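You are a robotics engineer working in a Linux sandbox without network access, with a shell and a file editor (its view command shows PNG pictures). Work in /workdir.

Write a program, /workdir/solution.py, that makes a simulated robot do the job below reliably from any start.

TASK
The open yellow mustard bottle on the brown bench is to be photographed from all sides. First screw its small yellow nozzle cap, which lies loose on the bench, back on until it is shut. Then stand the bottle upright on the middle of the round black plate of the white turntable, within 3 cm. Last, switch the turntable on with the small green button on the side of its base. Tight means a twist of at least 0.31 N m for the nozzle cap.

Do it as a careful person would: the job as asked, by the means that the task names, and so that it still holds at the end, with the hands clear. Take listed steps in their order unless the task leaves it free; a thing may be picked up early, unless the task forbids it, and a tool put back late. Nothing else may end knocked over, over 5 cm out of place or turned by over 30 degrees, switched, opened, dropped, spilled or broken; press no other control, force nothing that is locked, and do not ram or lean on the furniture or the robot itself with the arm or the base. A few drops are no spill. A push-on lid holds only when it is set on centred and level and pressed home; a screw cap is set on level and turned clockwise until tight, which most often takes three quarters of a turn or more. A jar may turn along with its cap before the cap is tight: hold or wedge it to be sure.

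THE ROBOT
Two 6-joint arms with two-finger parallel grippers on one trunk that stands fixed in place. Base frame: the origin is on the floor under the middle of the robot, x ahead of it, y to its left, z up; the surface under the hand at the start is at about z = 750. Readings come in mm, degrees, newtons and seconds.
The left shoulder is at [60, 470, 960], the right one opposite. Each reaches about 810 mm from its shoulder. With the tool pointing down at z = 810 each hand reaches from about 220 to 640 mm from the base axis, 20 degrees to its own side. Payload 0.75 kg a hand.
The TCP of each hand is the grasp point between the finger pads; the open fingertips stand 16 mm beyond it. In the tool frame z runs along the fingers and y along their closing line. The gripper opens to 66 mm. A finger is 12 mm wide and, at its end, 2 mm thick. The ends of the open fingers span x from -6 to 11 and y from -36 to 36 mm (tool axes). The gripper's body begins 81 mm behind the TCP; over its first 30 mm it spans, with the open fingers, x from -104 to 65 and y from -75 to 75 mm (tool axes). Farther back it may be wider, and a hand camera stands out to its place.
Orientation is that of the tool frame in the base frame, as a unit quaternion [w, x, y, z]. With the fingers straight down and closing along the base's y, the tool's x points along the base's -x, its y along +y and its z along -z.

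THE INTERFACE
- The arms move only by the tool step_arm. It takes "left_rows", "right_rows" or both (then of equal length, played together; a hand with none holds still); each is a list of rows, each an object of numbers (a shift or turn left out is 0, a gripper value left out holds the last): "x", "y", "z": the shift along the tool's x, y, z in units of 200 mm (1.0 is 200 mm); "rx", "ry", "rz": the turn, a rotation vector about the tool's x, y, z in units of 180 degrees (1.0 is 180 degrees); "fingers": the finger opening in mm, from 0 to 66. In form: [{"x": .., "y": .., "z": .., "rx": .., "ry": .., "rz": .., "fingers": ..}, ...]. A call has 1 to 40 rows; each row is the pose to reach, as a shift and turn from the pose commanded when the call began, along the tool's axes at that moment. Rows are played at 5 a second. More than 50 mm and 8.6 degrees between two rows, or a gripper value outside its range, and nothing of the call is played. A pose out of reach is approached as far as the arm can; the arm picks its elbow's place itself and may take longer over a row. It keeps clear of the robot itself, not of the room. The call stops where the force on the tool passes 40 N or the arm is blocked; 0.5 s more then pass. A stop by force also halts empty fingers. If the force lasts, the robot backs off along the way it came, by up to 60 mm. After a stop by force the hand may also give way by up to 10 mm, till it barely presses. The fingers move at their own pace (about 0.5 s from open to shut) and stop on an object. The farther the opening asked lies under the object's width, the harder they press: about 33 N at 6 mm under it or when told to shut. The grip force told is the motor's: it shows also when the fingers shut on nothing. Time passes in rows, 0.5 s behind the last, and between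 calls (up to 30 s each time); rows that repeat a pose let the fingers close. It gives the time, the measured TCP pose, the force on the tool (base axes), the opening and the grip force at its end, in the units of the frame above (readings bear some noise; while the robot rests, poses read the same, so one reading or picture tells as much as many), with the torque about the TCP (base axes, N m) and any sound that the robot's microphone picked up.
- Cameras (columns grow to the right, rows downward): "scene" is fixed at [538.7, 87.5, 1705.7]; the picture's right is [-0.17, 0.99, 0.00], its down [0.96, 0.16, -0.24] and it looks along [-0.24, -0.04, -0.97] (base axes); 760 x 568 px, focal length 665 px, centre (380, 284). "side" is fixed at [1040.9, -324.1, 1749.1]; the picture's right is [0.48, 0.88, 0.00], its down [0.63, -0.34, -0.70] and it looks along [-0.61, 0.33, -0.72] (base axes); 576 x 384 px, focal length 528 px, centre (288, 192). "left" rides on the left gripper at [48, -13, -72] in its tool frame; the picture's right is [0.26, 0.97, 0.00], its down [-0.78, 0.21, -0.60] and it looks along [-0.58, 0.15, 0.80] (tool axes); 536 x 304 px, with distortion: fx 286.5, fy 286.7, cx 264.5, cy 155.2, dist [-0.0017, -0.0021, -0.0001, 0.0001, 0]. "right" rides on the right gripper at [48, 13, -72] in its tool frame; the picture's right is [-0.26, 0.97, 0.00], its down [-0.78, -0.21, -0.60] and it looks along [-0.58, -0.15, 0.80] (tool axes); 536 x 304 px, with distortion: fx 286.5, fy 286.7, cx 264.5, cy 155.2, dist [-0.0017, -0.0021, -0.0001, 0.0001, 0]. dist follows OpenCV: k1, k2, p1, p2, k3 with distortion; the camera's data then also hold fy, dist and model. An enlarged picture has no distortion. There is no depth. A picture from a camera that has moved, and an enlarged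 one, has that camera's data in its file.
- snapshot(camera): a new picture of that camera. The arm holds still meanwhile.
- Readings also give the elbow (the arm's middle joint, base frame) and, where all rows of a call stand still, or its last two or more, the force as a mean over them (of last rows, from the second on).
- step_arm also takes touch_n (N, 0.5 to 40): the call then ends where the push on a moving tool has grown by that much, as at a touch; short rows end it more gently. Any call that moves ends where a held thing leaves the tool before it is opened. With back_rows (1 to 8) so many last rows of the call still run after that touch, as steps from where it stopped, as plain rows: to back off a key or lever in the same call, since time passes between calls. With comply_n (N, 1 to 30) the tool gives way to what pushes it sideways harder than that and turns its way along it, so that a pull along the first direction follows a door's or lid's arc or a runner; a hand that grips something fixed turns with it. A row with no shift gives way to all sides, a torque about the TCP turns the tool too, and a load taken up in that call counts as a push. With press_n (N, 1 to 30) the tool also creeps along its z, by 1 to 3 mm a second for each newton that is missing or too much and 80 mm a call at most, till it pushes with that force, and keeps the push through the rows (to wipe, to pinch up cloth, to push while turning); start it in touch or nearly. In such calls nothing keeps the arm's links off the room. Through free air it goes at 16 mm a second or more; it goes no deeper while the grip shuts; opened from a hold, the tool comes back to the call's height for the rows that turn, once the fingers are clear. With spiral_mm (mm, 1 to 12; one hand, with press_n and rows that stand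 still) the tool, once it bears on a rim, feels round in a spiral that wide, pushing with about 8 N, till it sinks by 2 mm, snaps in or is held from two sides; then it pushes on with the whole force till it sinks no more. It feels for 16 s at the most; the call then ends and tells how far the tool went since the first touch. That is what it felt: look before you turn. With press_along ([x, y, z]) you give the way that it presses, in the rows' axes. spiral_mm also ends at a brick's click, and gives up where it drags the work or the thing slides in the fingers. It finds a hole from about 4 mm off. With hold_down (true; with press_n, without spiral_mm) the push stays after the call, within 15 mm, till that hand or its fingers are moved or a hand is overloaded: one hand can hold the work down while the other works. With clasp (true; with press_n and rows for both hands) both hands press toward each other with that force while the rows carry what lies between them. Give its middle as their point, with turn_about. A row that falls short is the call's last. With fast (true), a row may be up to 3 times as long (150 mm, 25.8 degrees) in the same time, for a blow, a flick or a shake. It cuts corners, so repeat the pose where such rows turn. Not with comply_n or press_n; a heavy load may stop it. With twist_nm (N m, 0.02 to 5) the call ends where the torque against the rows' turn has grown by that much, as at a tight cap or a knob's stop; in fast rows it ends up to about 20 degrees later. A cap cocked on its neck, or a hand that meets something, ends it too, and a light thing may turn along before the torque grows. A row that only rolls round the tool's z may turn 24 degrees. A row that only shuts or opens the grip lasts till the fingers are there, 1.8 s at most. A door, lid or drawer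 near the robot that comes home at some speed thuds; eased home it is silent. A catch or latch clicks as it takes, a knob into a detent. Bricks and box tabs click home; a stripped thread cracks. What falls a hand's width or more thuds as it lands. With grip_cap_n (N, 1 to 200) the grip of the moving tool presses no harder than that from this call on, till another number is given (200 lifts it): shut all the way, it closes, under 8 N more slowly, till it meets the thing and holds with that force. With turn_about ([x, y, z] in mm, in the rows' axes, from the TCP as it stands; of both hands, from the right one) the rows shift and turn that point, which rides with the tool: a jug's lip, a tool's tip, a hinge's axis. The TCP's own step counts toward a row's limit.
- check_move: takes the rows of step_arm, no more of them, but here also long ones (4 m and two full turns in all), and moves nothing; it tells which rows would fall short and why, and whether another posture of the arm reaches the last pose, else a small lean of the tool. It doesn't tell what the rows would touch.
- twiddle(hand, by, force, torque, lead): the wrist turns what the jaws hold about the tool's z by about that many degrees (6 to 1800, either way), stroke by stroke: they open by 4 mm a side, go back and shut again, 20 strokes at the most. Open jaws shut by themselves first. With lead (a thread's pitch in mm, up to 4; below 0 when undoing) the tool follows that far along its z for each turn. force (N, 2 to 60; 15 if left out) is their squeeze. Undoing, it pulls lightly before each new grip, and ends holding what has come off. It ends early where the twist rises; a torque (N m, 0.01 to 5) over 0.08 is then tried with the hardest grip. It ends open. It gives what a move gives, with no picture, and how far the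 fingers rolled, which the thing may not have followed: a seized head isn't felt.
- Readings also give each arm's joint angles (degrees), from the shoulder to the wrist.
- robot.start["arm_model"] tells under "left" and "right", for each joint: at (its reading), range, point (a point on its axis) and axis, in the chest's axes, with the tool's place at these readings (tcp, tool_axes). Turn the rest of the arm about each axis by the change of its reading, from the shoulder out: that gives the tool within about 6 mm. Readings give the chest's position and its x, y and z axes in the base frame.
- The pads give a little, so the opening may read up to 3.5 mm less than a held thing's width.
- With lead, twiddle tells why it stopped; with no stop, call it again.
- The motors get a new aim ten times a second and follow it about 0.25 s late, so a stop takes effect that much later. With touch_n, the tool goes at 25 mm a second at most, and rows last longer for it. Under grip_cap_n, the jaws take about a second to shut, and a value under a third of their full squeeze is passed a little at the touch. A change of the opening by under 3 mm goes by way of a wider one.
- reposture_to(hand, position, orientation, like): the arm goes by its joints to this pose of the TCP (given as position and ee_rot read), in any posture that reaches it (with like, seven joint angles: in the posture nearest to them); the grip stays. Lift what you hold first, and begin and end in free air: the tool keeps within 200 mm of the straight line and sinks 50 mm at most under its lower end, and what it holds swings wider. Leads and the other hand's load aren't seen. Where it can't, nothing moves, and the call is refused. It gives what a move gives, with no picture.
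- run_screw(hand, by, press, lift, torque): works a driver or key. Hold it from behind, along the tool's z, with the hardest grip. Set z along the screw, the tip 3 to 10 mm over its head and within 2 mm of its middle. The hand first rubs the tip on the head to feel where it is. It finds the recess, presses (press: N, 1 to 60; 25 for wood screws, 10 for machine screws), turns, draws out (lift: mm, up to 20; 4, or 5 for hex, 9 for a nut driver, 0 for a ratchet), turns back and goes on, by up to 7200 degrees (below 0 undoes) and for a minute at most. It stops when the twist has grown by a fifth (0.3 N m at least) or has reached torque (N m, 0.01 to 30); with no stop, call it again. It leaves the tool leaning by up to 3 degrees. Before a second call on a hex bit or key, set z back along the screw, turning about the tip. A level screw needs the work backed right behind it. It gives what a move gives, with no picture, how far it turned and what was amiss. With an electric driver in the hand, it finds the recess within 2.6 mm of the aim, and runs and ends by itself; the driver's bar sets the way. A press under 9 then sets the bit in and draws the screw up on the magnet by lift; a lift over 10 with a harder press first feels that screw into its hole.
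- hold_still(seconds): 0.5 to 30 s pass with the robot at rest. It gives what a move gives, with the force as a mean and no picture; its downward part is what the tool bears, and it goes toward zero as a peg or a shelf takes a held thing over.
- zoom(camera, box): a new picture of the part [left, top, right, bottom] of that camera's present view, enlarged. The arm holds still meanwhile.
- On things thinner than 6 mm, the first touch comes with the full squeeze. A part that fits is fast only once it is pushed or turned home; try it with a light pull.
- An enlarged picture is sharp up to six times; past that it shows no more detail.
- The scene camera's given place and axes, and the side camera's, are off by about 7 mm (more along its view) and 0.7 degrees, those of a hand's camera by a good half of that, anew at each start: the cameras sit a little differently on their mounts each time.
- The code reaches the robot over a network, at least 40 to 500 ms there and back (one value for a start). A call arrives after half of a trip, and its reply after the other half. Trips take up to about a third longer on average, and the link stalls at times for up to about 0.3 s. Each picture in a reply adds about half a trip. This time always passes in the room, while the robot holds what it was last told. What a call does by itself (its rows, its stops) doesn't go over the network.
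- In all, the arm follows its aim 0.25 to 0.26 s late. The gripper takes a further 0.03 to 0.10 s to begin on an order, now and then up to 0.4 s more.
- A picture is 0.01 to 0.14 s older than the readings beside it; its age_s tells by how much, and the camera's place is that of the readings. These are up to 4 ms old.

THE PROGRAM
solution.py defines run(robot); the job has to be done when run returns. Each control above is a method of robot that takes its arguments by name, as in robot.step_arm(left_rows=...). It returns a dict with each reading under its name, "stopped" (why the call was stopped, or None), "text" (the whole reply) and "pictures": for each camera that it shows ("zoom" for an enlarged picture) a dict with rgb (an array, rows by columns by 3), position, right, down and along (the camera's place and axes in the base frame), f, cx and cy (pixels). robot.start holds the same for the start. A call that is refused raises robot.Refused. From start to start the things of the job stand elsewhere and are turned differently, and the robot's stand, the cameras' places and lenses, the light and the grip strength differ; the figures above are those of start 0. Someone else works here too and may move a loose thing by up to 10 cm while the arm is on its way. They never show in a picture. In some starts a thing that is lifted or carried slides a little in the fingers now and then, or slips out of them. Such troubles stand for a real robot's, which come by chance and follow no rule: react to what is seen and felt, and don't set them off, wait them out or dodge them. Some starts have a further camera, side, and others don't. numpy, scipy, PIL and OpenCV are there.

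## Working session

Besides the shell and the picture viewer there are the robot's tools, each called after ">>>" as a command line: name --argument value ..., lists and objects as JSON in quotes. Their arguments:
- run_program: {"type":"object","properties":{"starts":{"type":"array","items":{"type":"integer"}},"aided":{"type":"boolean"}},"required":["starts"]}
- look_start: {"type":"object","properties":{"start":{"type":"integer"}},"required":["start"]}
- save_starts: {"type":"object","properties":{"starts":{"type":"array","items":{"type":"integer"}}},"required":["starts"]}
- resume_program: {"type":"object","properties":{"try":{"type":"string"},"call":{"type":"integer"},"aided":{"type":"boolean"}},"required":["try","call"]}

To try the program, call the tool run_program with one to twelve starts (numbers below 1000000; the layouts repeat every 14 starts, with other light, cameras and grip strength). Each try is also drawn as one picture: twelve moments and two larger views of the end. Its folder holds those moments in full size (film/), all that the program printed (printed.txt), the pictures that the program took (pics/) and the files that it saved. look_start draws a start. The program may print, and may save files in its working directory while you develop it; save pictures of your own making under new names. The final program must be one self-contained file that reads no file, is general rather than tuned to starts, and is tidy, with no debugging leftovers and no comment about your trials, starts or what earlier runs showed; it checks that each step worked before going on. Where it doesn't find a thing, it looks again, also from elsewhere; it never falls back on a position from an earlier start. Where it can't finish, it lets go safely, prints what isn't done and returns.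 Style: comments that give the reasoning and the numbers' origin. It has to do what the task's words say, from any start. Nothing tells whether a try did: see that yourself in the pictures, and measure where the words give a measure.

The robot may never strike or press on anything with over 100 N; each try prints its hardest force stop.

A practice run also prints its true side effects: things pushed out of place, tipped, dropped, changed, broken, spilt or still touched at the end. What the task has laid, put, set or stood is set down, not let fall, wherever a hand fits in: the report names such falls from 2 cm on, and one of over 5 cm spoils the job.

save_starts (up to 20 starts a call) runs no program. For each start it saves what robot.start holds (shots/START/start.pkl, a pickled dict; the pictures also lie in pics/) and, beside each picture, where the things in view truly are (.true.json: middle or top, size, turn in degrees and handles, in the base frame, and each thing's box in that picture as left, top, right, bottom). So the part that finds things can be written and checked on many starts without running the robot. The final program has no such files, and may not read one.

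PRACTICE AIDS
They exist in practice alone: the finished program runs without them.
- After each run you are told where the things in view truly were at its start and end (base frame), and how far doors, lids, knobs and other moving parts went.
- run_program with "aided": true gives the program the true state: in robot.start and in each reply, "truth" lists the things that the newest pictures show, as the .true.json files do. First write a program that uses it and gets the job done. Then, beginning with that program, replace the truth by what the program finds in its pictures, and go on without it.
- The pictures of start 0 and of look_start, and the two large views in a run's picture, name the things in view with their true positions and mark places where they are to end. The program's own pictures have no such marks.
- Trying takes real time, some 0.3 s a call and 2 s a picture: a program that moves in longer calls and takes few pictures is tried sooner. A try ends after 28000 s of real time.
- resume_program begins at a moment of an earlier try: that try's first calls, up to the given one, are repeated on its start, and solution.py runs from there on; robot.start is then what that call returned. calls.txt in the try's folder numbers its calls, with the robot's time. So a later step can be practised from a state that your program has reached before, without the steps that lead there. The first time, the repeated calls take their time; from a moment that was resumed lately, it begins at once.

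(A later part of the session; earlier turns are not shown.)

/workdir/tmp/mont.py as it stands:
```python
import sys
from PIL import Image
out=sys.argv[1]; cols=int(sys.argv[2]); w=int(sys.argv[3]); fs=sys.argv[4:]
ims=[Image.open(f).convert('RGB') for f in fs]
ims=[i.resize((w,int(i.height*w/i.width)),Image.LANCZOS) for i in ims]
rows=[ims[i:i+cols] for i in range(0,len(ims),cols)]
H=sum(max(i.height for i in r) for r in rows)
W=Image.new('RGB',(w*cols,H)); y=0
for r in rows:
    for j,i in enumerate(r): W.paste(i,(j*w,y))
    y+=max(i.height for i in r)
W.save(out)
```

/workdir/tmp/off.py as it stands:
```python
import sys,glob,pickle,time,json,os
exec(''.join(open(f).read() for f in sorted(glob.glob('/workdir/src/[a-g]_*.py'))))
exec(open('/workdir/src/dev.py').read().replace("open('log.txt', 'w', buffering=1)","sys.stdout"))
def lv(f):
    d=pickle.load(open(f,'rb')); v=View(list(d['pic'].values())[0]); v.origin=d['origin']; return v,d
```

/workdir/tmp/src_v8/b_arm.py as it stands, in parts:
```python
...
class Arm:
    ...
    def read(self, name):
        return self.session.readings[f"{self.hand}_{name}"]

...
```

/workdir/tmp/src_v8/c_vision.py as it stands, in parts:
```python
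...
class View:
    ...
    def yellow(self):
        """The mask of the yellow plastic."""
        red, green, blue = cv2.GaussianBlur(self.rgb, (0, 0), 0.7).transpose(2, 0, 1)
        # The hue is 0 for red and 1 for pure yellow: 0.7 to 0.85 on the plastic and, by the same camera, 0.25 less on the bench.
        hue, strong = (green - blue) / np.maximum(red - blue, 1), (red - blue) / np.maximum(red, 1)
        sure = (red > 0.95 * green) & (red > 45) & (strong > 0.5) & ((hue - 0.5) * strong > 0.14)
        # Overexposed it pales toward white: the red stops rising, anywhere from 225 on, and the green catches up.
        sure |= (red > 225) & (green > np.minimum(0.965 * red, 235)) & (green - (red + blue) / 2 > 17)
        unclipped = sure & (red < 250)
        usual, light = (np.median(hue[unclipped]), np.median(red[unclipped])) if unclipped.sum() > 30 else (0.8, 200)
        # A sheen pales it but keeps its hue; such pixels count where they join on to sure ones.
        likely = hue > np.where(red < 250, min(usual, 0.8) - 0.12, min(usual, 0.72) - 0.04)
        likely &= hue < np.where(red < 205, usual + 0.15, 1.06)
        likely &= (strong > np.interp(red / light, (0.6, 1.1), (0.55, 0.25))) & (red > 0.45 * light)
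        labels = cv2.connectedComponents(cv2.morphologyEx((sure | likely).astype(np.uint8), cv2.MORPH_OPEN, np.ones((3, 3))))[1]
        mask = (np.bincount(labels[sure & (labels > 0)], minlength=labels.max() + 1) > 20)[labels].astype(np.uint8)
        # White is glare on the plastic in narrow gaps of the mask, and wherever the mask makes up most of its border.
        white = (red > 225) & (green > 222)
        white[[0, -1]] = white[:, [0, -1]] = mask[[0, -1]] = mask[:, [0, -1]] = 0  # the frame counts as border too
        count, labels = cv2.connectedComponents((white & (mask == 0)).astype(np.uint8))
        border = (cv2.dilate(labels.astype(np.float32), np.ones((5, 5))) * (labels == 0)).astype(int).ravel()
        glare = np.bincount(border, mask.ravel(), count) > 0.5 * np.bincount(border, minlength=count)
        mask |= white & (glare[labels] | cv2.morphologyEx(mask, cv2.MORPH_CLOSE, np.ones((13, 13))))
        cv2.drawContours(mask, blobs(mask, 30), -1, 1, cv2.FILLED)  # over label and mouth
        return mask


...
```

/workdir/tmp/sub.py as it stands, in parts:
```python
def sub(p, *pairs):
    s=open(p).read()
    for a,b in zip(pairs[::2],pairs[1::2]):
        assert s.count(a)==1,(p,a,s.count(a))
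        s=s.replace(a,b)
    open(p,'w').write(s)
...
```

```bash
cd /workdir && cat tmp/px4.py; ls runs | tail -15; python3 tmp/px4.py src_v7 053_start200/f150
```

```text
exec(open('/workdir/tmp/off.py').read())
from PIL import Image
G={}; exec(''.join(open(f).read() for f in sorted(glob.glob(f'/workdir/tmp/{sys.argv[1]}/[a-c]_*.py'))),G)
ims=[]
for f in sys.argv[2:]:
    v,d=lv(f'runs/{f}.pkl'); old=G['View'](list(d['pic'].values())[0]).yellow>0; new=v.yellow>0
    im=v.rgb.clip(0,255).astype(np.uint8); m=im.copy(); m[old&new]=(0,0,255); m[new&~old]=(0,255,0); m[old&~new]=(255,0,0)
    ims.append(cv2.resize(np.hstack([im,m]),(860,244),interpolation=cv2.INTER_AREA))
if len(ims)%2: ims.append(0*ims[0])
Image.fromarray(np.vstack([np.hstack(ims[i:i+2]) for i in range(0,len(ims),2)])).save('tmp/m.png')
052_start191
052_start192
052_start193
053_start194
053_start195
053_start196
053_start197
053_start198
053_start199
053_start200
053_start201
053_start202
053_start203
053_start204
053_start205
```

```bash
cd /workdir && grep -h "fit2" runs/05[0-3]_*/log.txt | awk '{print $3}' | sort -n | uniq -c | head -30
```

```text
      1 0.51
      1 0.52
      1 0.61
      1 0.63
      2 0.65
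      1 0.66
      2 0.68
      1 0.69
      2 0.7
      2 0.72
      3 0.73
      6 0.74
      5 0.75
      7 0.76
      5 0.77
     11 0.78
      4 0.79
     16 0.8
      9 0.81
     15 0.82
      9 0.83
     17 0.84
     10 0.85
     16 0.86
     11 0.87
     17 0.88
     27 0.89
     18 0.9
     28 0.91
     15 0.92
```

View /workdir/tmp/m.png

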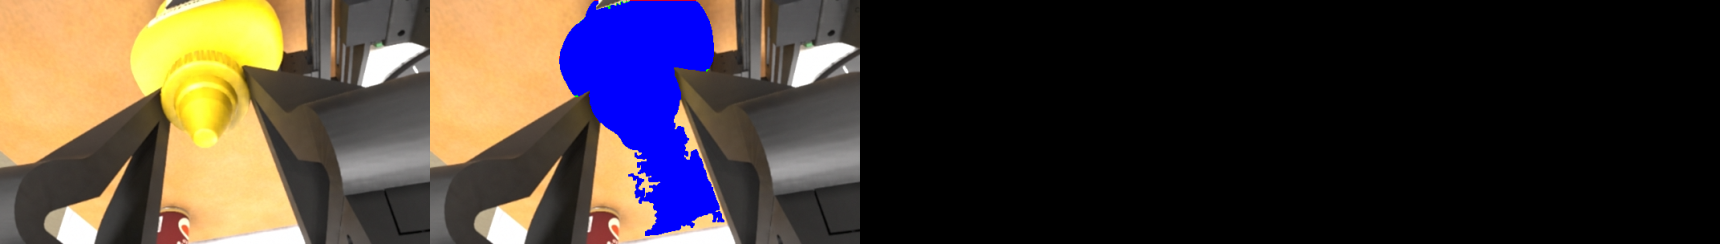

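```bash
cd /workdir && grep -n "fit2\|SETBACK\|held\|in-hand\|square" runs/053_start200/log.txt | sed -n 1,60p | cut -c1-200; cat tmp/off.py
```

```text
24:[21]    in-hand [ 0.4  1.1 -1.1] 53.4 99
27:[23]    in-hand [ 1.3  0.7 -1.1] 53.4 98
30:[25]    in-hand [ 0.9  0.7 -1.4] 53.4 98
34:[27]    in-hand [-0.8  1.2 -1.5] 53.4 98
37:[29]    in-hand [-1.4  0.8 -1.4] 53.4 98
40:[31]    in-hand [-2.3  0.7 -1.4] 53.4 97
43:[33]    in-hand [-2.5 -1.3 -1.3] 53.4 97
46:[35]    in-hand [-1.8 -0.4 -1.6] 53.4 96
95:[78]    in-hand None 53.5 97
99:[80]    in-hand None 53.5 97
160:[135]    cap in-hand (array([-0.1, -0.2,  0.5]), 0)
163:[137]    cap in-hand (array([-0.4,  0.4,  0.5]), 0)
165:[139]     fit2 1.0 neck [301.6 -21.8 913.4] up [-1.6  1.2] hd -94 cap-neck [-4.2  3.8 71.1] capup [-1.   0.4] capmid-botmid [ -6.7   5.6 168. ]
166:[139]      held [ 2.5 -0.7 16.8] [-0.7 -0.4]
168:[141]     fit2 1.0 neck [300.8 -20.8 912.8] up [-1.6  1.2] hd -94 cap-neck [-2.4  1.8 39.7] capup [-1.5  1.1] capmid-botmid [ -5.1   3.8 136.6]
169:[141]      held [ 2.7 -0.6 17.4] [-0.7 -0.3]
171:[143]     fit2 0.94 neck [300.  -20.2 912.5] up [-1.6  1.2] hd -94 cap-neck [-1.1  1.2 21.4] capup [-1.7  0.9] capmid-botmid [ -3.9   3.1 118.4]
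172:[143]      held [ 2.7 -0.6 16.9] [-0.7 -0.4]
175:[145]     fit2 0.83 neck [299.5 -19.7 912.3] up [-1.6  1.2] hd -94 cap-neck [0.6 0.4 8.3] capup [-1.7  0.8] capmid-botmid [ -2.2   2.3 105.2]
176:[145]      held [ 2.5 -0.7 17.3] [-0.7 -0.5]
184:[150]     fit2 0.52 neck [299.2 -19.  912.3] up [-1.6  1.2] hd -94 cap-neck [ 0.6 -0.1 -6. ] capup [-0.1  0.9] capmid-botmid [-1.6  1.8 90.9]
203:[167] SETBACK the right camera does not find the cap over the bottle
247:[211]    cap in-hand (array([ 0.2, -0. ,  1. ]), 0)
250:[213]    cap in-hand (array([0.5, 0.4, 1.4]), 0)
252:[215]     fit2 1.0 neck [301.4 -27.2 913.7] up [-1.5  1.2] hd -94 cap-neck [-3.9  5.9 67.7] capup [-1.3  0.8] capmid-botmid [ -6.4   7.8 164.7]
253:[215]      held [ 4.6 -0.5 22.3] [-0.6  0.1]
255:[217]     fit2 1.0 neck [300.6 -26.2 912.8] up [-1.5  1.2] hd -94 cap-neck [-0.7 -0.  34.2] capup [-1.1  1.7] capmid-botmid [ -3.2   2.1 131.2]
256:[217]      held [ 4.3 -0.5 22.3] [-0.6  0.1]
258:[219]     fit2 0.99 neck [300.  -25.9 912.5] up [-1.5  1.2] hd -94 cap-neck [ 0.8  0.1 20.2] capup [-1.4  1.3] capmid-botmid [ -1.8   2.2 117.1]
259:[219]      held [ 4.3 -0.7 22.5] [-1.   0.1]
262:[221]     fit2 0.92 neck [299.6 -25.4 912.3] up [-1.5  1.2] hd -94 cap-neck [-0.2 -0.3  7.9] capup [-1.9  1.1] capmid-botmid [ -2.9   1.6 104.9]
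263:[221]      held [ 4.5 -0.7 22.5] [-0.8 -0.1]
273:[228]     fit2 0.82 neck [298.8 -24.7 911.9] up [-1.5  1.2] hd -94 cap-neck [ 0.8 -0.3 -6.1] capup [-1.   0.7] capmid-botmid [-1.6  1.6 90.8]
274:[228]      held [ 4.6 -0.9 22.3] [-2.7  1.4]
275:[228] square [1.4 0.1 3.4] 2.8
281:[237]     fit2 0.94 neck [299.2 -25.  911.8] up [-1.6  1.2] hd -94 cap-neck [-0.1  0.  -6. ] capup [-0.8  1.3] capmid-botmid [-2.5  2.  91. ]
284:[239]     fit2 0.81 neck [299.1 -24.8 912. ] up [-1.6  1.2] hd -94 cap-neck [ 0.7 -0.1 -6.6] capup [-1.   1.5] capmid-botmid [-1.8  2.  90.3]
286:[241]     fit2 0.89 neck [299.  -24.9 911.9] up [-1.6  1.2] hd -94 cap-neck [ 0.7 -0.1 -6.9] capup [-0.6  1.5] capmid-botmid [-1.6  2.  90.1]
290:[244]    squared 36.0
296:[253]     fit2 0.93 neck [299.8 -24.5 911.7] up [-1.6  1.2] hd -94 cap-neck [-0.4  0.2 -6.6] capup [-0.4  1.7] capmid-botmid [-2.7  2.3 90.4]
298:[255]     fit2 0.88 neck [299.9 -24.2 911.6] up [-1.6  1.2] hd -94 cap-neck [ 0.   0.  -7.1] capup [-0.8  1.5] capmid-botmid [-2.4  2.1 89.9]
300:[257]     fit2 0.84 neck [300.  -24.4 911.7] up [-1.6  1.2] hd -94 cap-neck [ 0.3  0.  -7.4] capup [-0.9  1.4] capmid-botmid [-2.1  2.1 89.5]
304:[260]    squared 35.6
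310:[269]     fit2 0.91 neck [300.4 -24.1 911.6] up [-1.6  1.2] hd -94 cap-neck [-0.3  0.1 -7.8] capup [-0.8  1.3] capmid-botmid [-2.7  2.2 89.2]
312:[271]     fit2 0.85 neck [300.3 -24.  911.7] up [-1.6  1.2] hd -94 cap-neck [ 0.4  0.  -8.4] capup [-1.   1.4] capmid-botmid [-2.1  2.1 88.6]
316:[274]    squared 35.7
364:[319]    in-hand None 51.6 99
367:[321]    in-hand [-3.8 -4.   4. ] 51.6 98
370:[323]    in-hand [-2.5 -3.3  7.9] 51.6 98
374:[325]    in-hand [-1.7 -4.2  2.4] 51.6 98
377:[327]    in-hand [-1.1 -5.2  1.1] 51.6 98
380:[329]    in-hand [-1.4 -3.9  0.8] 51.1 100
383:[331]    in-hand [-1.3 -3.2  0.6] 51.1 100
386:[333]    in-hand [-0.9 -4.   1.3] 51.1 100
389:[335]    in-hand [-0.3 -5.   2. ] 51.1 100
392:[337]    in-hand [-1.2 -3.3  3.4] 51.1 100
import sys,glob,pickle,time,json,os
exec(''.join(open(f).read() for f in sorted(glob.glob('/workdir/src/[a-g]_*.py'))))
exec(open('/workdir/src/dev.py').read().replace("open('log.txt', 'w', buffering=1)","sys.stdout"))
def lv(f):
    d=pickle.load(open(f,'rb')); v=View(list(d['pic'].values())[0]); v.origin=d['origin']; return v,d
```

```bash
cd /workdir && cat tmp/px1.py; echo ------; cat tmp/px3.py; echo ------; cat tmp/reg2.py; echo -----; cat tmp/sub.py; ls tmp/*.pkl tmp/*.npz 2>/dev/null | head
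```

```text
# cache: for each stored hand picture with a good fit: silhouette distance map at half resolution
exec(open('/workdir/tmp/off.py').read())
from multiprocessing import Pool
cv2.setNumThreads(1)
SOL=[BOTTLE,CAP,SHUT_BOTTLE,FALLEN_CAP]
def sil(v,things):
    m=np.zeros(v.size[::-1],np.uint8)
    for s,p in things:
        if s is FALLEN_CAP: return None
        a=np.radians(np.arange(0,360,8)); c,sn=np.cos(a),np.sin(a)
        for part in s.parts:
            rings=[]
            for z,l,w,pw in part.T:
                P=np.c_[l*np.sign(c)*abs(c)**(2/pw),w*np.sign(sn)*abs(sn)**(2/pw),0*a+z]
                rings.append(np.clip(v.project(p[0]+P@p[1].T),-3000,3000))
            for r0,r1 in zip(rings,rings[1:]):
                cv2.fillConvexPoly(m,cv2.convexHull(np.r_[r0,r1].astype(np.int32)),1)
    return m
def one(f):
    v,d=lv(f)
    if 'poses' in d: things=[(CAP,d['poses'][0]),(BOTTLE,d['poses'][1])]; kind='both'
    elif 'solid' in d and d['found'] is not None and d['found'][0]>0.75 and apart(d['found'][1],d['guess'])<60: things=[(SOL[d['solid']],d['found'][1])]; kind=d['solid']
    else: return None
    m=sil(v,things)
    if m is None: return None
    return f,kind,cv2.imencode('.png',m)[1]
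fs=sorted(f for g in sys.argv[1:] for f in glob.glob(f'runs/{g}*/f*.pkl'))
with Pool(2) as P: R=[r for r in P.map(one,fs,8) if r]
pickle.dump(R,open('tmp/sil.pkl','wb')); print(len(R))
------
# compare the mask of src/c_vision.py with that of a backup: px3.py BACKUP
exec(open('/workdir/tmp/off.py').read())
from multiprocessing import Pool
cv2.setNumThreads(1)
G={}; exec(''.join(open(f).read() for f in sorted(glob.glob(f'/workdir/tmp/{sys.argv[1]}/[a-c]_*.py'))),G)
S={r[0]:r for r in pickle.load(open('tmp/sil.pkl','rb'))}
def one(f):
    v,d=lv(f); old=G['View'](list(d['pic'].values())[0]).yellow>0; new=v.yellow>0; cam=list(d['pic'])[0]
    if f in S:
        m=cv2.imdecode(S[f][2],0); inner=(cv2.erode(m,np.ones((7,7)))>0)&(v.rgb.max(-1)>110); outer=cv2.dilate(m,np.ones((7,7)))==0
        n=max(inner.sum(),50)
        return f,cam,(inner&~old).sum()/n,(inner&~new).sum()/n,(outer&new&~old).sum(),(outer&old&~new).sum()
    return f,cam,0,0,(new&~old).sum(),(old&~new).sum()
fs=sorted(f for g in sys.argv[2:] for f in glob.glob(f'runs/{g}*/f*.pkl'))
with Pool(2) as P: Q=P.map(one,fs,16)
def top(title,key,n=14):
    print(title); seen=Counter()
    for q in sorted(Q,key=key,reverse=True):
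        k=q[0].split('/')[1].split('_')[1]; seen[k]+=1
        if seen[k]==1: print('  ',q[0][5:-4],q[1],round(q[2],2),round(q[3],2),q[4],q[5]); n-=1
        if not n: break
top('still missed',lambda q:q[3]); top('added outside',lambda q:q[4],24); top('lost',lambda q:q[3]-q[2],5)
print(len(Q),np.mean([q[2] for q in Q]),np.mean([q[3] for q in Q]))
------
# regression of find_near on stored pictures with a wide doubt or no find: reg2.py glob...
exec(open('/workdir/tmp/off.py').read())
from multiprocessing import Pool
cv2.setNumThreads(1)
def dfit(*a): pass
def one(f):
    v,d=lv(f)
    if 'solid' not in d or (d['doubt'][0]<10 and d['found'] is not None and hash(f)%6): return None
    s=[BOTTLE,CAP,SHUT_BOTTLE,FALLEN_CAP][d['solid']]; p=find_near(v,s,d['guess'],d['doubt']); o=d['found']
    if p is None and o is None: return (f,'both none',d['doubt'][[0,2]]) if d['doubt'][2]!=25 else (f,0.0)
    if p is None or o is None: return (f,d['solid'],d['doubt'][[0,2]],'new',None if p is None else (p[0]-d['guess'][0]).round(),'old',None if o is None else (round(o[0],2),(o[1][0]-d['guess'][0]).round()))
    e=s.middle(p)-s.middle(o[1])
    return (f,float(np.linalg.norm(e))) if np.linalg.norm(e)<3 else (f,d['solid'],d['doubt'][[0,2]],e.round(1),round(o[0],2))
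fs=sorted(f for g in sys.argv[1:] for f in glob.glob(f'runs/{g}*/f*.pkl'))
with Pool(os.cpu_count()) as P: R=[r for r in P.map(one,fs,8) if r]
print(len(R), 'median', np.median([r[1] for r in R if len(r)==2]))
for r in R:
    if len(r)>2: print(r[0][5:-4],*r[1:])
-----
def sub(p, *pairs):
    s=open(p).read()
    for a,b in zip(pairs[::2],pairs[1::2]):
        assert s.count(a)==1,(p,a,s.count(a))
        s=s.replace(a,b)
    open(p,'w').write(s)
def swap(p, first, after, new):
    s=open(p).read(); a=s.index(first); b=s.index(after,a+1) if after else len(s)
    open(p,'w').write(s[:a]+new+s[b:])
tmp/layouts.pkl
tmp/shape1.pkl
tmp/shape2.pkl
tmp/sil.pkl
```

```bash
cd /workdir && python3 - <<'E'
exec(open('tmp/sub.py').read())
sub('src/c_vision.py',"likely = hue > np.where(red < 250, min(usual, 0.8) - 0.12, min(usual, 0.72) - 0.04)","likely = hue > min(usual, 0.8) - np.where(red < 250, 0.12, 0.05)")
E
time python3 tmp/px1.py 049 050 051 052 053 && sed -i "s/top('lost',lambda q:q\[3\]-q\[2\],5)/top('lost',lambda q:q[3]-q[2],10); top('removed outside',lambda q:q[5],12)/; s/top('added outside',lambda q:q\[4\],24)/top('added outside',lambda q:q[4],5)/; s/top('still missed',lambda q:q\[3\])/top('still missed',lambda q:q[3],5)/" tmp/px3.py && time python3 tmp/px3.py src_v8 049 050 051 052 053
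```

```text
3154
still missed
   052_start182/f020 left 0.19 0.19 0 0
   053_start202/f048 right 0.14 0.14 0 0
   051_start181/f208 left 0.08 0.08 0 0
   049_start150/f252 left 0.08 0.08 0 0
   053_start196/f023 left 0.07 0.07 0 0
added outside
   052_start189/f062 left 0.01 0.01 382 0
   052_start182/f032 left 0 0 263 0
   053_start200/f080 left 0 0 236 0
   049_start158/f097 left 0 0 218 0
   052_start191/f075 right 0.0 0.0 192 0
lost
   052_start189/f109 right 0.01 0.02 0 0
   052_start191/f126 right 0.04 0.04 0 0
   052_start186/f125 right 0.01 0.01 0 0
   052_start188/f123 right 0.01 0.01 0 0
   051_start172/f170 right 0.02 0.02 0 0
   051_start174/f105 right 0.01 0.01 0 0
   050_start160/f117 right 0.01 0.01 0 0
   049_start152/f193 right 0.01 0.01 0 0
   050_start165/f124 right 0.02 0.02 0 0
   049_start148/f128 right 0.03 0.03 0 0
removed outside
   053_start200/f150 right 0.01 0.01 0 8722
   051_start167/f077 right 0.0 0.0 0 118
   053_start205/f031 right 0 0 0 100
   053_start201/f229 scene 0 0 0 73
   053_start197/f005 scene 0 0 0 51
   051_start179/f169 scene 0 0 0 20
   053_start194/f006 scene 0 0 0 15
   052_start187/f045 scene 0 0 0 10
   051_start173/f197 scene 0 0 0 5
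   052_start192/f008 right 0 0 0 4
   049_start159/f006 scene 0 0 0 2
   053_start198/f014 right 0 0 0 2
4240 0.005616595272122538 0.005616880792847888
real	0m21.835s
user	0m15.700s
sys	0m4.189s

real	0m54.617s
user	1m36.936s
sys	0m10.204s
```

```bash
cd /workdir && awk '/^\[(10[5-9]|1[1-5][0-9])\]/' runs/053_start198/log.txt | cut -c1-210 | head -80
```

```text
[105]     fit2 0.86 neck [268.4 -35.9 913.5] up [4.1 0.5] hd 76 cap-neck [ 3.7  0.6 37.8] capup [ 7.1 -5.7] capmid-botmid [ 11.6  -0.4 134.4]
[105]      held [ 4.3  3.  21.1] [ 0.3 -1.6]
[106]    mv r [269.1 -30.3 956.3] err [0.1 1.7 1.7] [ 0.2 -0.1  0.2] q [  63   28   71    3   82 -103] 35.1 
[107]     fit2 0.92 neck [270.  -36.8 912.8] up [4.1 0.4] hd 75 cap-neck [ 1.6  3.2 21.6] capup [3.2 0.3] capmid-botmid [  8.3   3.9 118.3]
[107]      held [ 4.6  2.7 21.7] [-0.4 -1.3]
[107]      steer [1.1 2.7 1.5] [-0.4 -0.8  0.6]
[109]     fit2 0.94 neck [270.2 -36.8 912.4] up [4.1 0.4] hd 75 cap-neck [ 0.7  1.3 21.1] capup [3.6 0.9] capmid-botmid [  7.6   2.2 117.9]
[109]      held [ 4.7  2.7 21.7] [-0.6 -1.5]
[109]      steer [1.4 1.  1. ] [ 0.3 -0.6  0.7]
[110]    mv r [269.1 -33.6 940.5] err [-0.4 -0.4 -2. ] [-0.1 -0.1  0.1] q [  63   28   73    4   80 -103] 35.1 
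[111]     fit2 0.86 neck [271.3 -36.5 912. ] up [4.1 0.4] hd 75 cap-neck [-1.1 -0.3  7. ] capup [6.3 0.5] capmid-botmid [  6.5   0.4 103.7]
[111]      held [ 3.5  2.8 21.3] [ 1.6 -2.1]
[111]      steer [ 0.6 -0.5 -1. ] [0.7 2.1 0.3]
[113]     fit2 0.7 neck [271.9 -36.8 911.7] up [4.1 0.4] hd 75 cap-neck [ 1.2 -0.7  2.4] capup [4.7 1. ] capmid-botmid [ 8.4  0.2 99.2]
[113]      held [ 3.5  3.  20.9] [ 1.5 -2.5]
[113]      steer [-1.6 -0.1 -5.4] [ 0.8  0.4 -0.4]
[115]     fit2 0.66 neck [271.8 -37.1 911.5] up [4.1 0.4] hd 74 cap-neck [ 0.2 -1.4 -0.5] capup [3.6 1.3] capmid-botmid [ 7.1 -0.5 96.3]
[115]      held [ 3.7  2.9 21.1] [ 0.6 -2.1]
[115]      steer [-0.8 -1.  -8.5] [ 0.7 -0.7 -0. ]
[116]    mv r [268.5 -34.1 940.2] err [-1.5 -0.3 -0.6] [-0.2  0.2 -0. ] q [  63   27   74    3   79 -102] 35.1 
[117]     fit2 0.83 neck [270.9 -37.1 911.6] up [4.1 0.4] hd 74 cap-neck [-0.9 -0.5  7.1] capup [4.6 1. ] capmid-botmid [  6.2   0.4 103.9]
[117]      held [ 3.6  3.1 21.2] [ 0.7 -2.6]
[117]      steer [ 1.  -0.6 -1. ] [0.8 0.2 0.1]
[117]    aligned
[118]      down [269.8 -32.4 940.6] -14.7 [8.5, 17.8, 2.5] [-0.2 -2.2  0.1  0.1 -0.1 -0.2] 
[119]      down [269.5 -33.2 935.9] -13.4 [8.9, 18.4, 3.1] [-0.1 -2.   0.   0.1 -0.3 -0.2] 
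[120]      down [269.7 -33.  935.9] -7.4 [7.1, 14.3, 7.8] [-0.1 -1.5  0.3  0.1 -0.6 -0.1] 
[121]      down [270.  -32.7 935.9] -1.4 [6.7, 12.1, 12.1] [-0.1 -0.8  0.3  0.2 -0.6 -0.2] 
[122]      down [270.4 -32.4 935.9] 4.6 [5.3, 10.4, 15.6] [-0.1 -0.2  0.5  0.1 -0.8 -0.1] 
[123]      down [270.7 -31.9 935.8] 10.5 [3.9, 9.9, 19.3] [-0.1  0.5  0.6  0.1 -0.8 -0.1] 
[123]    touched
[124]     fit2 0.76 neck [272.1 -36.8 911.3] up [4.1 0.4] hd 75 cap-neck [0.6 2.4 3.5] capup [ 3.9 -0.9] capmid-botmid [  7.5   2.7 100.2]
[124]      held [ 3.7  3.2 20.7] [ 1.2 -3.7]
[125]    TEXT step_arm the right tool went since the first touch: [1.7, -4.6, 0.2]
[125]    spiralled
[126]     fit2 0.65 neck [270.8 -38.  911.4] up [4.1 0.4] hd 74 cap-neck [ 3.4 -1.   3.5] capup [ 5.9 -0.3] capmid-botmid [ 10.9  -0.6 100.2]
[126]      held [ 3.2  3.2 20.5] [ 3.3 -4.7]
[127]    mv r [265.1 -36.1 945.1] err [-7.4  0.5 -5.6] [-1.   0.9  0.3] q [  63   25   77    4   76 -102] 35.1 
[128]     fit2 0.89 neck [270.7 -37.3 910.9] up [4.1 0.4] hd 74 cap-neck [-3.2 -1.5 12.4] capup [ 3.7 -1.1] capmid-botmid [  3.6  -1.3 109.1]
[128]      held [ 4.2  2.8 21.5] [ 0.7 -2.1]
[129]    mv r [268.  -32.4 958. ] err [-1.4  1.5  5. ] [ 0.6 -0.2 -0.3] q [  63   26   73    3   81 -101] 35.1 
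[130]     fit2 0.94 neck [269.8 -37.7 911.4] up [4.1 0.4] hd 74 cap-neck [ 0.8  2.  24.4] capup [ 3.6 -0.6] capmid-botmid [  7.6   2.3 121.1]
[130]      held [ 4.6  3.  21.9] [ 0.5 -1.8]
[130]      steer [1.8 1.2 4.3] [-1.  -0.3 -0.3]
[131]    mv r [268.9 -33.9 939.7] err [-0.3 -0.  -1.9] [-0.1 -0.2  0.1] q [  63   27   74    3   79 -102] 35.1 
[132]     fit2 0.84 neck [271.3 -37.1 911.6] up [4.1 0.4] hd 75 cap-neck [-1.1 -0.   6.9] capup [ 7.5 -0.4] capmid-botmid [  6.9   0.4 103.5]
[132]      held [ 3.3  2.8 21.1] [ 4.2 -1.8]
[132]      steer [ 0.2 -0.5 -1. ] [ 0.1  3.5 -0.1]
[134]     fit2 0.69 neck [272.  -37.7 911.2] up [4.1 0.4] hd 74 cap-neck [ 0.6 -1.8  4. ] capup [4.4 1.9] capmid-botmid [  7.6  -0.7 100.7]
[134]      held [ 3.3  3.2 21.1] [ 3.6 -2.8]
[134]      steer [-0.7 -1.1 -4. ] [ 1.5 -0.1  0.5]
[136]     fit2 0.63 neck [272.  -37.7 910.9] up [4.1 0.4] hd 74 cap-neck [ 0.5 -1.1 -2.3] capup [3.9 1.5] capmid-botmid [ 7.4 -0.1 94.5]
[136]      held [ 3.4  3.2 21.6] [ 3.1 -2.8]
[136]      steer [ -0.7  -0.5 -10.3] [ 1.  -0.6 -0.2]
[137]    mv r [268.4 -35.  938.2] err [-1.1 -0.8 -2.4] [-0.6  0.2  0.1] q [  64   27   76    1   77 -101] 35.3 
[138]     fit2 0.74 neck [270.3 -37.7 911.1] up [4.1 0.4] hd 74 cap-neck [-0.4 -0.8  5.2] capup [6.8 1.3] capmid-botmid [  7.4   0.1 101.9]
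[138]      held [ 2.7  3.2 21.7] [ 5.4 -3.8]
[138]      steer [-0.4 -0.4 -2.7] [1.7 2.3 0.1]
[140]     fit2 0.76 neck [270.  -38.6 910.7] up [4.1 0.4] hd 74 cap-neck [ 1.8  2.5 11.8] capup [3.3 0.8] capmid-botmid [  8.6   3.3 108.6]
[140]      held [ 3.2  3.4 21.7] [ 4.1 -4.7]
[140]      steer [0.  2.9 3.7] [ 0.2 -0.9  0.2]
[142]     fit2 0.78 neck [270.2 -38.6 910.2] up [4.1 0.4] hd 74 cap-neck [-0.3 -0.5  9.3] capup [5.1 1.1] capmid-botmid [  7.    0.3 106. ]
[142]      held [ 2.8  3.7 21.7] [ 5.1 -5.5]
[142]      steer [ 0.5 -0.4  1.3] [0.9 0.8 0.1]
[142]    aligned
[143]      down [267.2 -36.7 937.2] -15.8 [7.5, 16.8, 1.4] [-0.8 -1.7 -0.6 -0.4 -0.3 -0.4] 
[144]      down [267.4 -37.  933.4] -13.6 [7.2, 17.1, 2.7] [-0.8 -1.4 -0.6 -0.3 -0.3 -0.4] 
[145]      down [268.2 -36.8 931.1] -9.9 [7.5, 15.0, 2.1] [-0.7 -1.1 -0.3 -0.3 -0.5 -0.4] 
[146]      down [268.7 -36.8 930.9] -4.1 [7.0, 12.5, 10.6] [-0.7 -0.4 -0.3 -0.3 -0.6 -0.4] 
[147]      down [269.  -36.7 930.8] 1.8 [4.2, 8.3, 13.3] [-0.7  0.1  0.1 -0.3 -1.  -0.3] 
[148]      down [269.4 -36.8 930.6] 7.6 [3.0, 4.0, 19.4] [-0.6  0.7  0.2 -0.3 -1.3 -0.3] 
[148]    touched
[149]     fit2 0.65 neck [272.  -38.2 909.8] up [4.1 0.3] hd 74 cap-neck [ 0.1 -0.8 -1.4] capup [ 4.7 -1.2] capmid-botmid [ 7.3 -0.6 95.3]
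[149]      held [ 2.8  3.5 22. ] [ 5.7 -5.5]
[150]    TEXT step_arm the right tool went since the first touch: [1.4, -2.1, -0.2]
[150]    spiralled
[151]     fit2 0.61 neck [273.1 -38.7 909.8] up [4.1 0.3] hd 74 cap-neck [ 0.3 -1.6 -1.5] capup [ 5.8 -3.3] capmid-botmid [ 7.8 -2.1 95.2]
[151]      held [ 2.2  3.2 21.4] [ 7.4 -4.9]
[152]    mv r [281.1 -43.6 934.3] err [ 10.1  -4.5 -10.7] [-1.1  0.2 -0.5] q [  63   23   83    0   69 -103] 35.3 
[153]     fit2 0.51 neck [272.5 -36.9 910.1] up [4.1 0.4] hd 74 cap-neck [11.3 -8.3  2.6] capup [ 5.2 -1.9] capmid-botmid [18.6 -8.3 99.3]
```

```bash
cd /workdir && awk '/^\[(8[5-9]|9[0-9]|10[0-4])\]/' runs/053_start198/log.txt | cut -c1-200 | head -50; echo; grep -n "held\|cap in-hand\|square" runs/053_start198/log.txt | tail -12 | cut -c1-150
```

```text
[85]      down [254.1 -27.4 829.6] 5.6 [-7.6, 12.0, 13.0] [ 0.1  0.1 -0.5  0.1  0.3 -0.5] 
[85]    pressed
[86]    mv r [ 359.5 -105.4 1053.3] err [ 0.4 -1.9 -6.7] [-1.   0.5  0.1] q [ 51  25  57   0 100  32] 65.8 
[87]    mv r [ 358.3 -105.   897.9] err [-0.8 -1.5 -0.1] [ 0.  -0.1  0.1] q [51 27 83  0 70 32] 65.8 
[88]     fit cap [0.88, 0.88] [ 388.9 -113.   747.1] up [0.1 0. ] hd 18
[89]    mv r [ 359.9 -122.8  820.1] err [4.1 1.1 3. ] [ 0.4 -0.1 -0.3] q [49 31 92  0 56 31] 65.8 
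[90]     fit cap [0.86, 0.86] [ 397.3 -114.7  748.2] up [2.8 0.2] hd 18
[91]    mv r [ 401.8 -113.9  787.4] err [-1.8 -0.4 -2.7] [-0.3  0.2  0.1] q [45 42 79  2 61 26] 65.8 
[92]     fit cap [0.89, 0.89] [ 399.3 -109.7  751.6] up [ 4.8 -0.1] hd 18
[93]    mv r [ 405.1 -108.8  769.4] err [-0.   0.1 -0.1] [ 0.  -0.1  0.1] q [45 46 76  4 61 25] 65.8 
[94]     fit cap [0.98, 0.98] [ 400.4 -109.1  751.8] up [ 5.  -0.3] hd 18
[94]      steer [ 0.1  0.6 -0.1] [-0.2  0.3  0.1]
[95]    closed 35.7
[96]     fit cap [0.94, 0.94] [ 401.3 -109.6  752.6] up [ 5.  -0.4] hd 18
[97]    mv r [ 406.9 -108.7  807.2] err [ 1.3 -0.2 -2.1] [ 0.1 -0.2 -0.3] q [45 42 76  4 66 25] 35.7 
[98]     fit cap [0.97, 0.97] [ 402.2 -109.6  790.4] up [ 4.6 -0.5] hd 18
[98]    cap in-hand (array([-0.5,  0.2, -0.1]), 0)
[99]    mv r [ 403.9 -109.4 1003.1] err [-1.7 -0.9  3.6] [ 0.1 -0.1 -0.2] q [45 32 55  4 97 28] 35.7 
[100]     fit cap [0.98, 0.98] [ 399.4 -110.4  986. ] up [ 4.6 -0.4] hd 18
[100]    cap in-hand (array([-0.3,  0.1, -0.4]), 0)
[102]    mv r [270.7 -28.3 996.9] err [-2.2  0.6 -2.6] [-0.2  0.1  0.2] q [  63   29   60    3   93 -103] 35.1 
[103]     fit2 0.75 neck [267.1 -37.4 914.4] up [4.1 0.5] hd 76 cap-neck [ 6.2  3.7 61.4] capup [2.3 8.6] capmid-botmid [ 12.7   7.  158. ]
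[103]      held [ 5.4  4.  21. ] [-3.8 -7.3]
[104]    mv r [271.1 -34.  973. ] err [ 1.6  0.6 -2.8] [-0.4  0.4 -0.1] q [  60   24   74    9   79 -106] 35.1 

186:[142]      held [ 2.8  3.7 21.7] [ 5.1 -5.5]
197:[149]      held [ 2.8  3.5 22. ] [ 5.7 -5.5]
201:[151]      held [ 2.2  3.2 21.4] [ 7.4 -4.9]
265:[214]    cap in-hand (array([-0. , -0.1, -0.3]), 1)
268:[216]    cap in-hand (array([ 0.1, -0.3, -0.5]), 0)
271:[218]      held [ 3.6  1.7 16. ] [-1.2 -0.3]
274:[220]      held [ 3.4  1.4 16. ] [-1.  -0.1]
277:[222]      held [ 3.9  1.8 16.5] [-1.1 -0.5]
281:[224]      held [ 3.4  1.7 16.2] [-0.8 -0.5]
292:[231]      held [ 3.7  1.9 16.2] [-2.  -1.1]
293:[231] square [ 0.2  1.9 -1.8] 2.0
320:[260]    squared 35.6
```

```bash
cd /workdir && for d in runs/05[0-3]_*; do echo "$(basename $d) $(grep -m1 ' held ' $d/log.txt | cut -d']' -f2- ) | spirals $(grep -c spiralled $d/log.txt) | $(grep -m1 'square ' $d/log.txt | cut -d']' -f2-)"; done
```

```text
050_start160       held [ 3.7  0.1 16.5] [-0.2  0.3] | spirals 1 |  square [ 0.5 -0.2 -2. ] 2.3
050_start161       held [ 4.4  0.3 16.5] [-0.3 -0.2] | spirals 0 |  square [ 0.8  0.  -1.5] 2.3
050_start162       held [ 3.7 -0.1 16.2] [0.1 0.6] | spirals 1 |  square [ 0.9 -0.6 -2.4] 4.2
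050_start163       held [ 4.6  0.4 15.5] [-0.5 -1.9] | spirals 0 |  square [ 1.   0.2 -2.5] 1.6
050_start164       held [ 4.5  0.2 18.9] [-0.7 -1. ] | spirals 0 |  square [ 1.2 -0.1  0.7] 1.2
050_start165       held [ 3.  -0.1 17.2] [-0.   0.6] | spirals 0 |  square [-0.3 -0.1 -0.8] 1.1
050_start166       held [ 5.3 -0.4 18. ] [-1.  -0.3] | spirals 0 |  square [2.1 0.3 0.1] 1.7
050_start167       held [ 2.2 -0.7 16.6] [-0.4  0.4] | spirals 0 | 
050_start168       held [ 6.4  0.  17.4] [-1.2  0. ] | spirals 1 |  square [ 2.8 -1.1 -1.2] 3.9
050_start169       held [ 2.  -0.2 16.9] [-0.1 -0.1] | spirals 0 |  square [-0.8 -0.1 -0.8] 0.6
050_start170       held [ 4.2 -0.8 18.2] [-1.3  0.1] | spirals 1 |  square [-0.2 -0.7 -0.1] 3.7
050_start171       held [ 5.1 -0.5 20.3] [-2.3 -0.2] | spirals 1 |  square [ 1.2 -0.2  2.1] 3.4
051_start167       held [ 4.  -0.4 17. ] [-1.1 -0.1] | spirals 0 |  square [ 0.5  0.4 -1.4] 2.8
051_start169       held [ 5.4 -0.9 17. ] [-0.9 -0.3] | spirals 2 |  square [ 0.7 -0.  -1.4] 12.1
051_start172       held [ 0.7 -0.6 17.6] [-0.8  0.4] | spirals 0 |  square [-2.6  0.1 -1. ] 3.5
051_start173       held [ 3.1  0.  20. ] [-0.6  0.2] | spirals 0 |  square [-0.4 -0.6  1.3] 3.0
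051_start174       held [ 4.6 -0.4 18.4] [ 0.  -0.5] | spirals 0 |  square [1.1 0.8 0.1] 0.8
051_start175       held [ 2.7 -0.5 17.8] [-0.7  0.3] | spirals 0 |  square [-0.4  0.  -0.4] 2.5
051_start176       held [ 3.7 -0.1 16.8] [-0.4 -0.3] | spirals 0 |  square [ 0.6  0.  -1.2] 1.6
051_start177       held [ 4.3 -0.  18.4] [-0.3 -0.6] | spirals 0 |  square [1.  0.4 0.2] 0.7
051_start178       held [ 3.   0.  16.3] [-0.4  0.7] | spirals 0 |  square [-0.4 -0.8 -1.4] 2.5
051_start179       held [ 1.9 -0.  17.4] [0.2 0.2] | spirals 1 |  square [-1.8 -1.3 -0.5] 2.7
051_start180       held [ 4.  -0.2 18.3] [-0.8  0.2] | spirals 0 |  square [0.4 0.7 0.6] 1.6
051_start181       held [ 4.4 -0.6 18.6] [-0.8  0.3] | spirals 0 |  square [0.5 0.2 0.4] 3.0
052_start182       held [ 3.4  0.1 17.1] [-0.7 -0.3] | spirals 1 |  square [ 0.6 -1.6 -2.1] 4.0
052_start183       held [ 4.1  0.  17.2] [-0.3 -0.4] | spirals 0 |  square [ 0.5  0.2 -0.9] 1.5
052_start184       held [ 6.1 -0.9 17.8] [-0.4  0.1] | spirals 0 |  square [-2.8 -0.1 -0.1] 1.5
052_start185       held [ 4.5 -0.8 17.7] [-0.9 -0.5] | spirals 0 |  square [ 0.9  1.3 -0.3] 3.9
052_start186       held [ 3.8 -0.7 16.3] [-1.2  0.3] | spirals 0 |  square [ 0.5  0.1 -2.3] 2.5
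052_start187       held [ 3.9 -0.5 17.7] [-0.2 -0.4] | spirals 1 |  square [ 0.9  0.6 -0.7] 3.2
052_start188       held [ 5.9 -0.5 18.4] [-0.6 -0.1] | spirals 1 |  square [ 2.9  0.  -0. ] 2.5
052_start189       held [ 3.9 -0.5 17.8] [ 1.9 -0.5] | spirals 0 |  square [ 1.2  0.  -0.9] 2.1
052_start190       held [ 4.7 -0.7 17.9] [-0.6 -0.5] | spirals 1 |  square [-0.1 -1.1 -0.6] 3.2
052_start191       held [ 3.5  0.  17.6] [-0.4 -0.4] | spirals 0 |  square [ 0.7  0.  -1.2] 0.9
052_start192       held [ 5.4  0.1 19.3] [-1.1 -1. ] | spirals 0 |  square [2.2 0.1 1. ] 2.2
052_start193       held [ 3.6 -0.3 16.3] [-0.3  0. ] | spirals 1 |  square [ 2.   0.3 -1.9] 1.7
053_start194       held [ 4.2 -0.3 16.2] [-0.5 -0.1] | spirals 1 |  square [ 0.6 -0.7 -1.8] 2.9
053_start195       held [ 1.5 -0.1 17. ] [ 0.5 -0.3] | spirals 1 |  square [-3.  -1.  -1.1] 3.3
053_start196       held [ 3.1  0.2 15.4] [-0.2 -0.5] | spirals 1 |  square [-1.4 -1.9 -2.5] 2.0
053_start197       held [ 4.2 -0.  21.4] [-2.  -0.3] | spirals 0 |  square [ 0.8 -0.2  2.8] 3.2
053_start198       held [ 5.4  4.  21. ] [-3.8 -7.3] | spirals 2 |  square [ 0.2  1.9 -1.8] 2.0
053_start199       held [ 3.7 -0.3 17.1] [-0.5  0.8] | spirals 0 |  square [ 0.6  0.3 -0.8] 3.3
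053_start200       held [ 2.5 -0.7 16.8] [-0.7 -0.4] | spirals 0 |  square [1.4 0.1 3.4] 2.8
053_start201       held [ 4.3 -0.3 16. ] [-0.3  0.1] | spirals 0 |  square [ 1.3  0.1 -2. ] 1.4
053_start202       held [ 4.8 -0.1 18.4] [-0.4 -0.2] | spirals 0 |  square [ 1.6 -0.6  0.2] 0.3
053_start203       held [ 1.8 -0.1 16. ] [-0.6  0.1] | spirals 0 |  square [-1.1 -0.  -2.4] 2.0
053_start204       held [ 3.9 -0.  17.2] [-0.6 -0.2] | spirals 0 |  square [ 0.4 -0.  -0.5] 0.9
053_start205       held [ 4.6 -0.4 23.6] [-0.7  0.1] | spirals 0 |  square [1.2 0.4 5.2] 1.0
```

```bash
cd /workdir && awk '/^\[(21[5-9]|22[0-9]|23[0-2])\]/' runs/053_start198/log.txt | cut -c1-200; python3 tmp/mont.py tmp/m.png 3 536 runs/053_start198/f{100,103,105,124,149,218}.png
```

```text
[215]    mv r [ 406.6 -116.2 1000.9] err [-1.5 -2.4  1.7] [0.2 0.  0.2] q [ 44  30  59   3  93 -48] 35.7 
[216]     fit cap [0.99, 0.99] [ 405.1 -119.9  984.2] up [3.3 0. ] hd -267
[216]    cap in-hand (array([ 0.1, -0.3, -0.5]), 0)
[217]    mv r [ 271.1  -29.9 1008.3] err [-1.4  1.   9.1] [ 0.7 -0.3 -0.3] q [  63   28   60    4   94 -102] 35.7 
[218]     fit2 0.98 neck [265.5 -40.9 914.5] up [4.2 0.5] hd 76 cap-neck [ 7.6  8.5 77.6] capup [2.8 0.4] capmid-botmid [ 14.2   9.2 174.4]
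[218]      held [ 3.6  1.7 16. ] [-1.2 -0.3]
[219]    mv r [272.5 -37.2 966.7] err [ 3.   0.6 -3.6] [-0.4  0.3 -0.2] q [  62   28   68    5   87 -104] 35.7 
[220]     fit2 0.98 neck [268.6 -39.7 913.7] up [4.2 0.4] hd 75 cap-neck [ 5.2  0.3 36.8] capup [4.6 0.5] capmid-botmid [ 12.5   1.  133.5]
[220]      held [ 3.4  1.4 16. ] [-1.  -0.1]
[221]    mv r [270.2 -37.1 949.3] err [ 0.4  0.1 -0.3] [ 0.  -0.3  0.4] q [  62   28   71    4   83 -104] 35.7 
[222]     fit2 0.91 neck [270.6 -40.1 912.8] up [4.2 0.4] hd 75 cap-neck [ 1.5  0.3 19.8] capup [3.9 0.9] capmid-botmid [  8.5   1.2 116.5]
[222]      held [ 3.9  1.8 16.5] [-1.1 -0.5]
[222]      steer [ 0.1  0.3 -0.2] [ 0.4 -0.3  0.3]
[223]    mv r [269.9 -38.1 938.3] err [-0.3 -0.7  0.8] [-0.2 -0.4  0.1] q [  62   28   74    4   81 -104] 35.7 
[224]     fit2 0.84 neck [271.4 -40.  912.3] up [4.2 0.4] hd 75 cap-neck [ 0.  -0.5  9.6] capup [4.  0.5] capmid-botmid [  7.1   0.2 106.3]
[224]      held [ 3.4  1.7 16.2] [-0.8 -0.5]
[224]      steer [ 0.7 -0.8  1.4] [ 0.1 -0.2  0.5]
[224]    aligned
[225]      down [269.8 -38.3 934.4] -11.0 [2.0, 4.0, 5.5] [-0.2 -0.2 -0.2  0.6 -0.3 -0.2] 
[226]      down [270.3 -37.6 929.4] -10.0 [1.9, 3.0, 5.8] [-0.1 -0.2 -0.   0.5 -0.3 -0.2] 
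[227]      down [271.  -37.4 923.8] -9.6 [5.1, 10.6, 15.0] [-0.  -0.3  0.2  0.4 -0.5 -0.2] 
[228]      down [271.1 -37.4 923.5] -3.9 [4.6, 8.4, 19.8] [ 0.   0.4  0.1  0.3 -0.4  0. ] 
[229]      down [271.3 -37.4 923.3] 1.9 [-0.8, -4.1, 20.3] [ 0.1  1.   0.3  0.2 -0.8 -0.1] 
[230]      down [271.6 -37.2 923. ] 7.6 [2.7, 3.2, 29.5] [ 0.1  1.3  0.8  0.3 -1.5 -0.3] 
[230]    touched
[231]     fit2 0.68 neck [273.3 -39.9 911.7] up [4.2 0.4] hd 75 cap-neck [ 0.1  0.4 -5.1] capup [2.5 0. ] capmid-botmid [ 6.7  0.9 91.6]
[231]      held [ 3.7  1.9 16.2] [-2.  -1.1]
[231] square [ 0.2  1.9 -1.8] 2.0
[232]    roll 19.3 [272.  -36.7 922.6] tw 0.08 lag 0.36 35.6 
```

View /workdir/tmp/m.png

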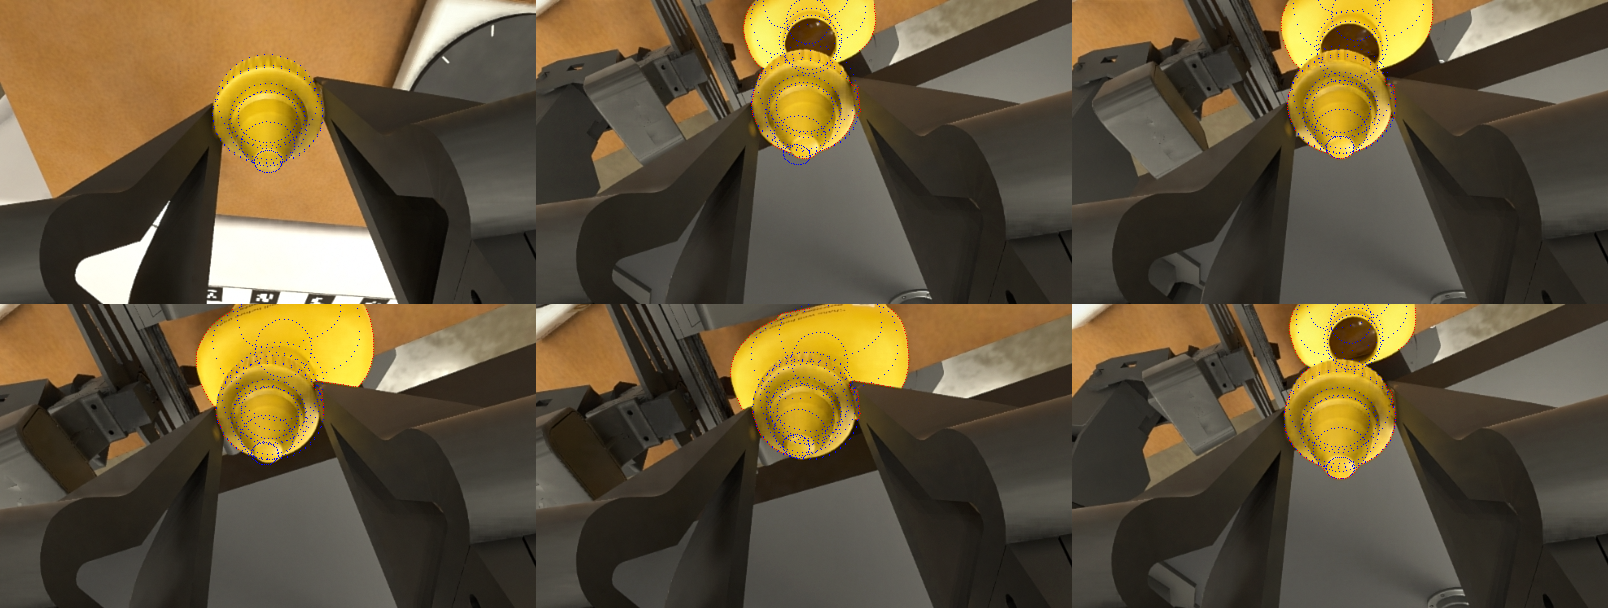

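```bash
cd /workdir && python3 - <<'E'
exec(open('tmp/sub.py').read())
sub('src/c_vision.py',"        # A sheen pales it but keeps its hue; such pixels count where they join on to sure ones.\n",
"        # A sheen pales it but keeps its hue; such pixels count where they join on to sure ones.\n        # Where the red is clipped every hue reads higher, the bench's too.\n")
E
./build.sh && cat tmp/res.py
```

```text
1904 solution.py
import sys,glob,re
for d in sorted(glob.glob(f'/workdir/runs/{sys.argv[1]}_*'), key=lambda d:int(d.split('start')[-1])):
    L=open(d+'/log.txt').read().split('\n'); print('==',d.split('/')[-1], open(d+'/printed.txt').read().strip().replace('\n',' | ')[-400:])
    out=[]
    for i,l in enumerate(L):
        n=l.split(']')[0][1:]; r=l.split(']',1)[-1].strip()
        if r.startswith('capping'): out.append('cm'+r.split()[-1])
        elif r.startswith('move'): w=r.split(); out.append(f'{n}:mv {w[1][0]}{w[2]} s{w[4]} l{w[5]}')
        elif r.startswith('SETBACK'): out.append(f'{n}:SB')
        elif r.startswith('off centre'): out.append('oc'+r.split()[-1])
        elif r.startswith('press '): out.append(f'{n}:press')
        elif r.startswith('TEXT'):
            t=r.split(' ',2)[2]
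            if 'torque grew' in t: continue
            out.append(f'{n}:'+('spiral' if 'first touch' in t else t[:70]))
        elif r.startswith('tight') or r.startswith('T tight'):
            p=L[i-1].split(); out.append(f"{n}:tight {p[p.index('roll')+1]} {p[p.index('tw')+1]}")
    print('  ',', '.join(out))
```

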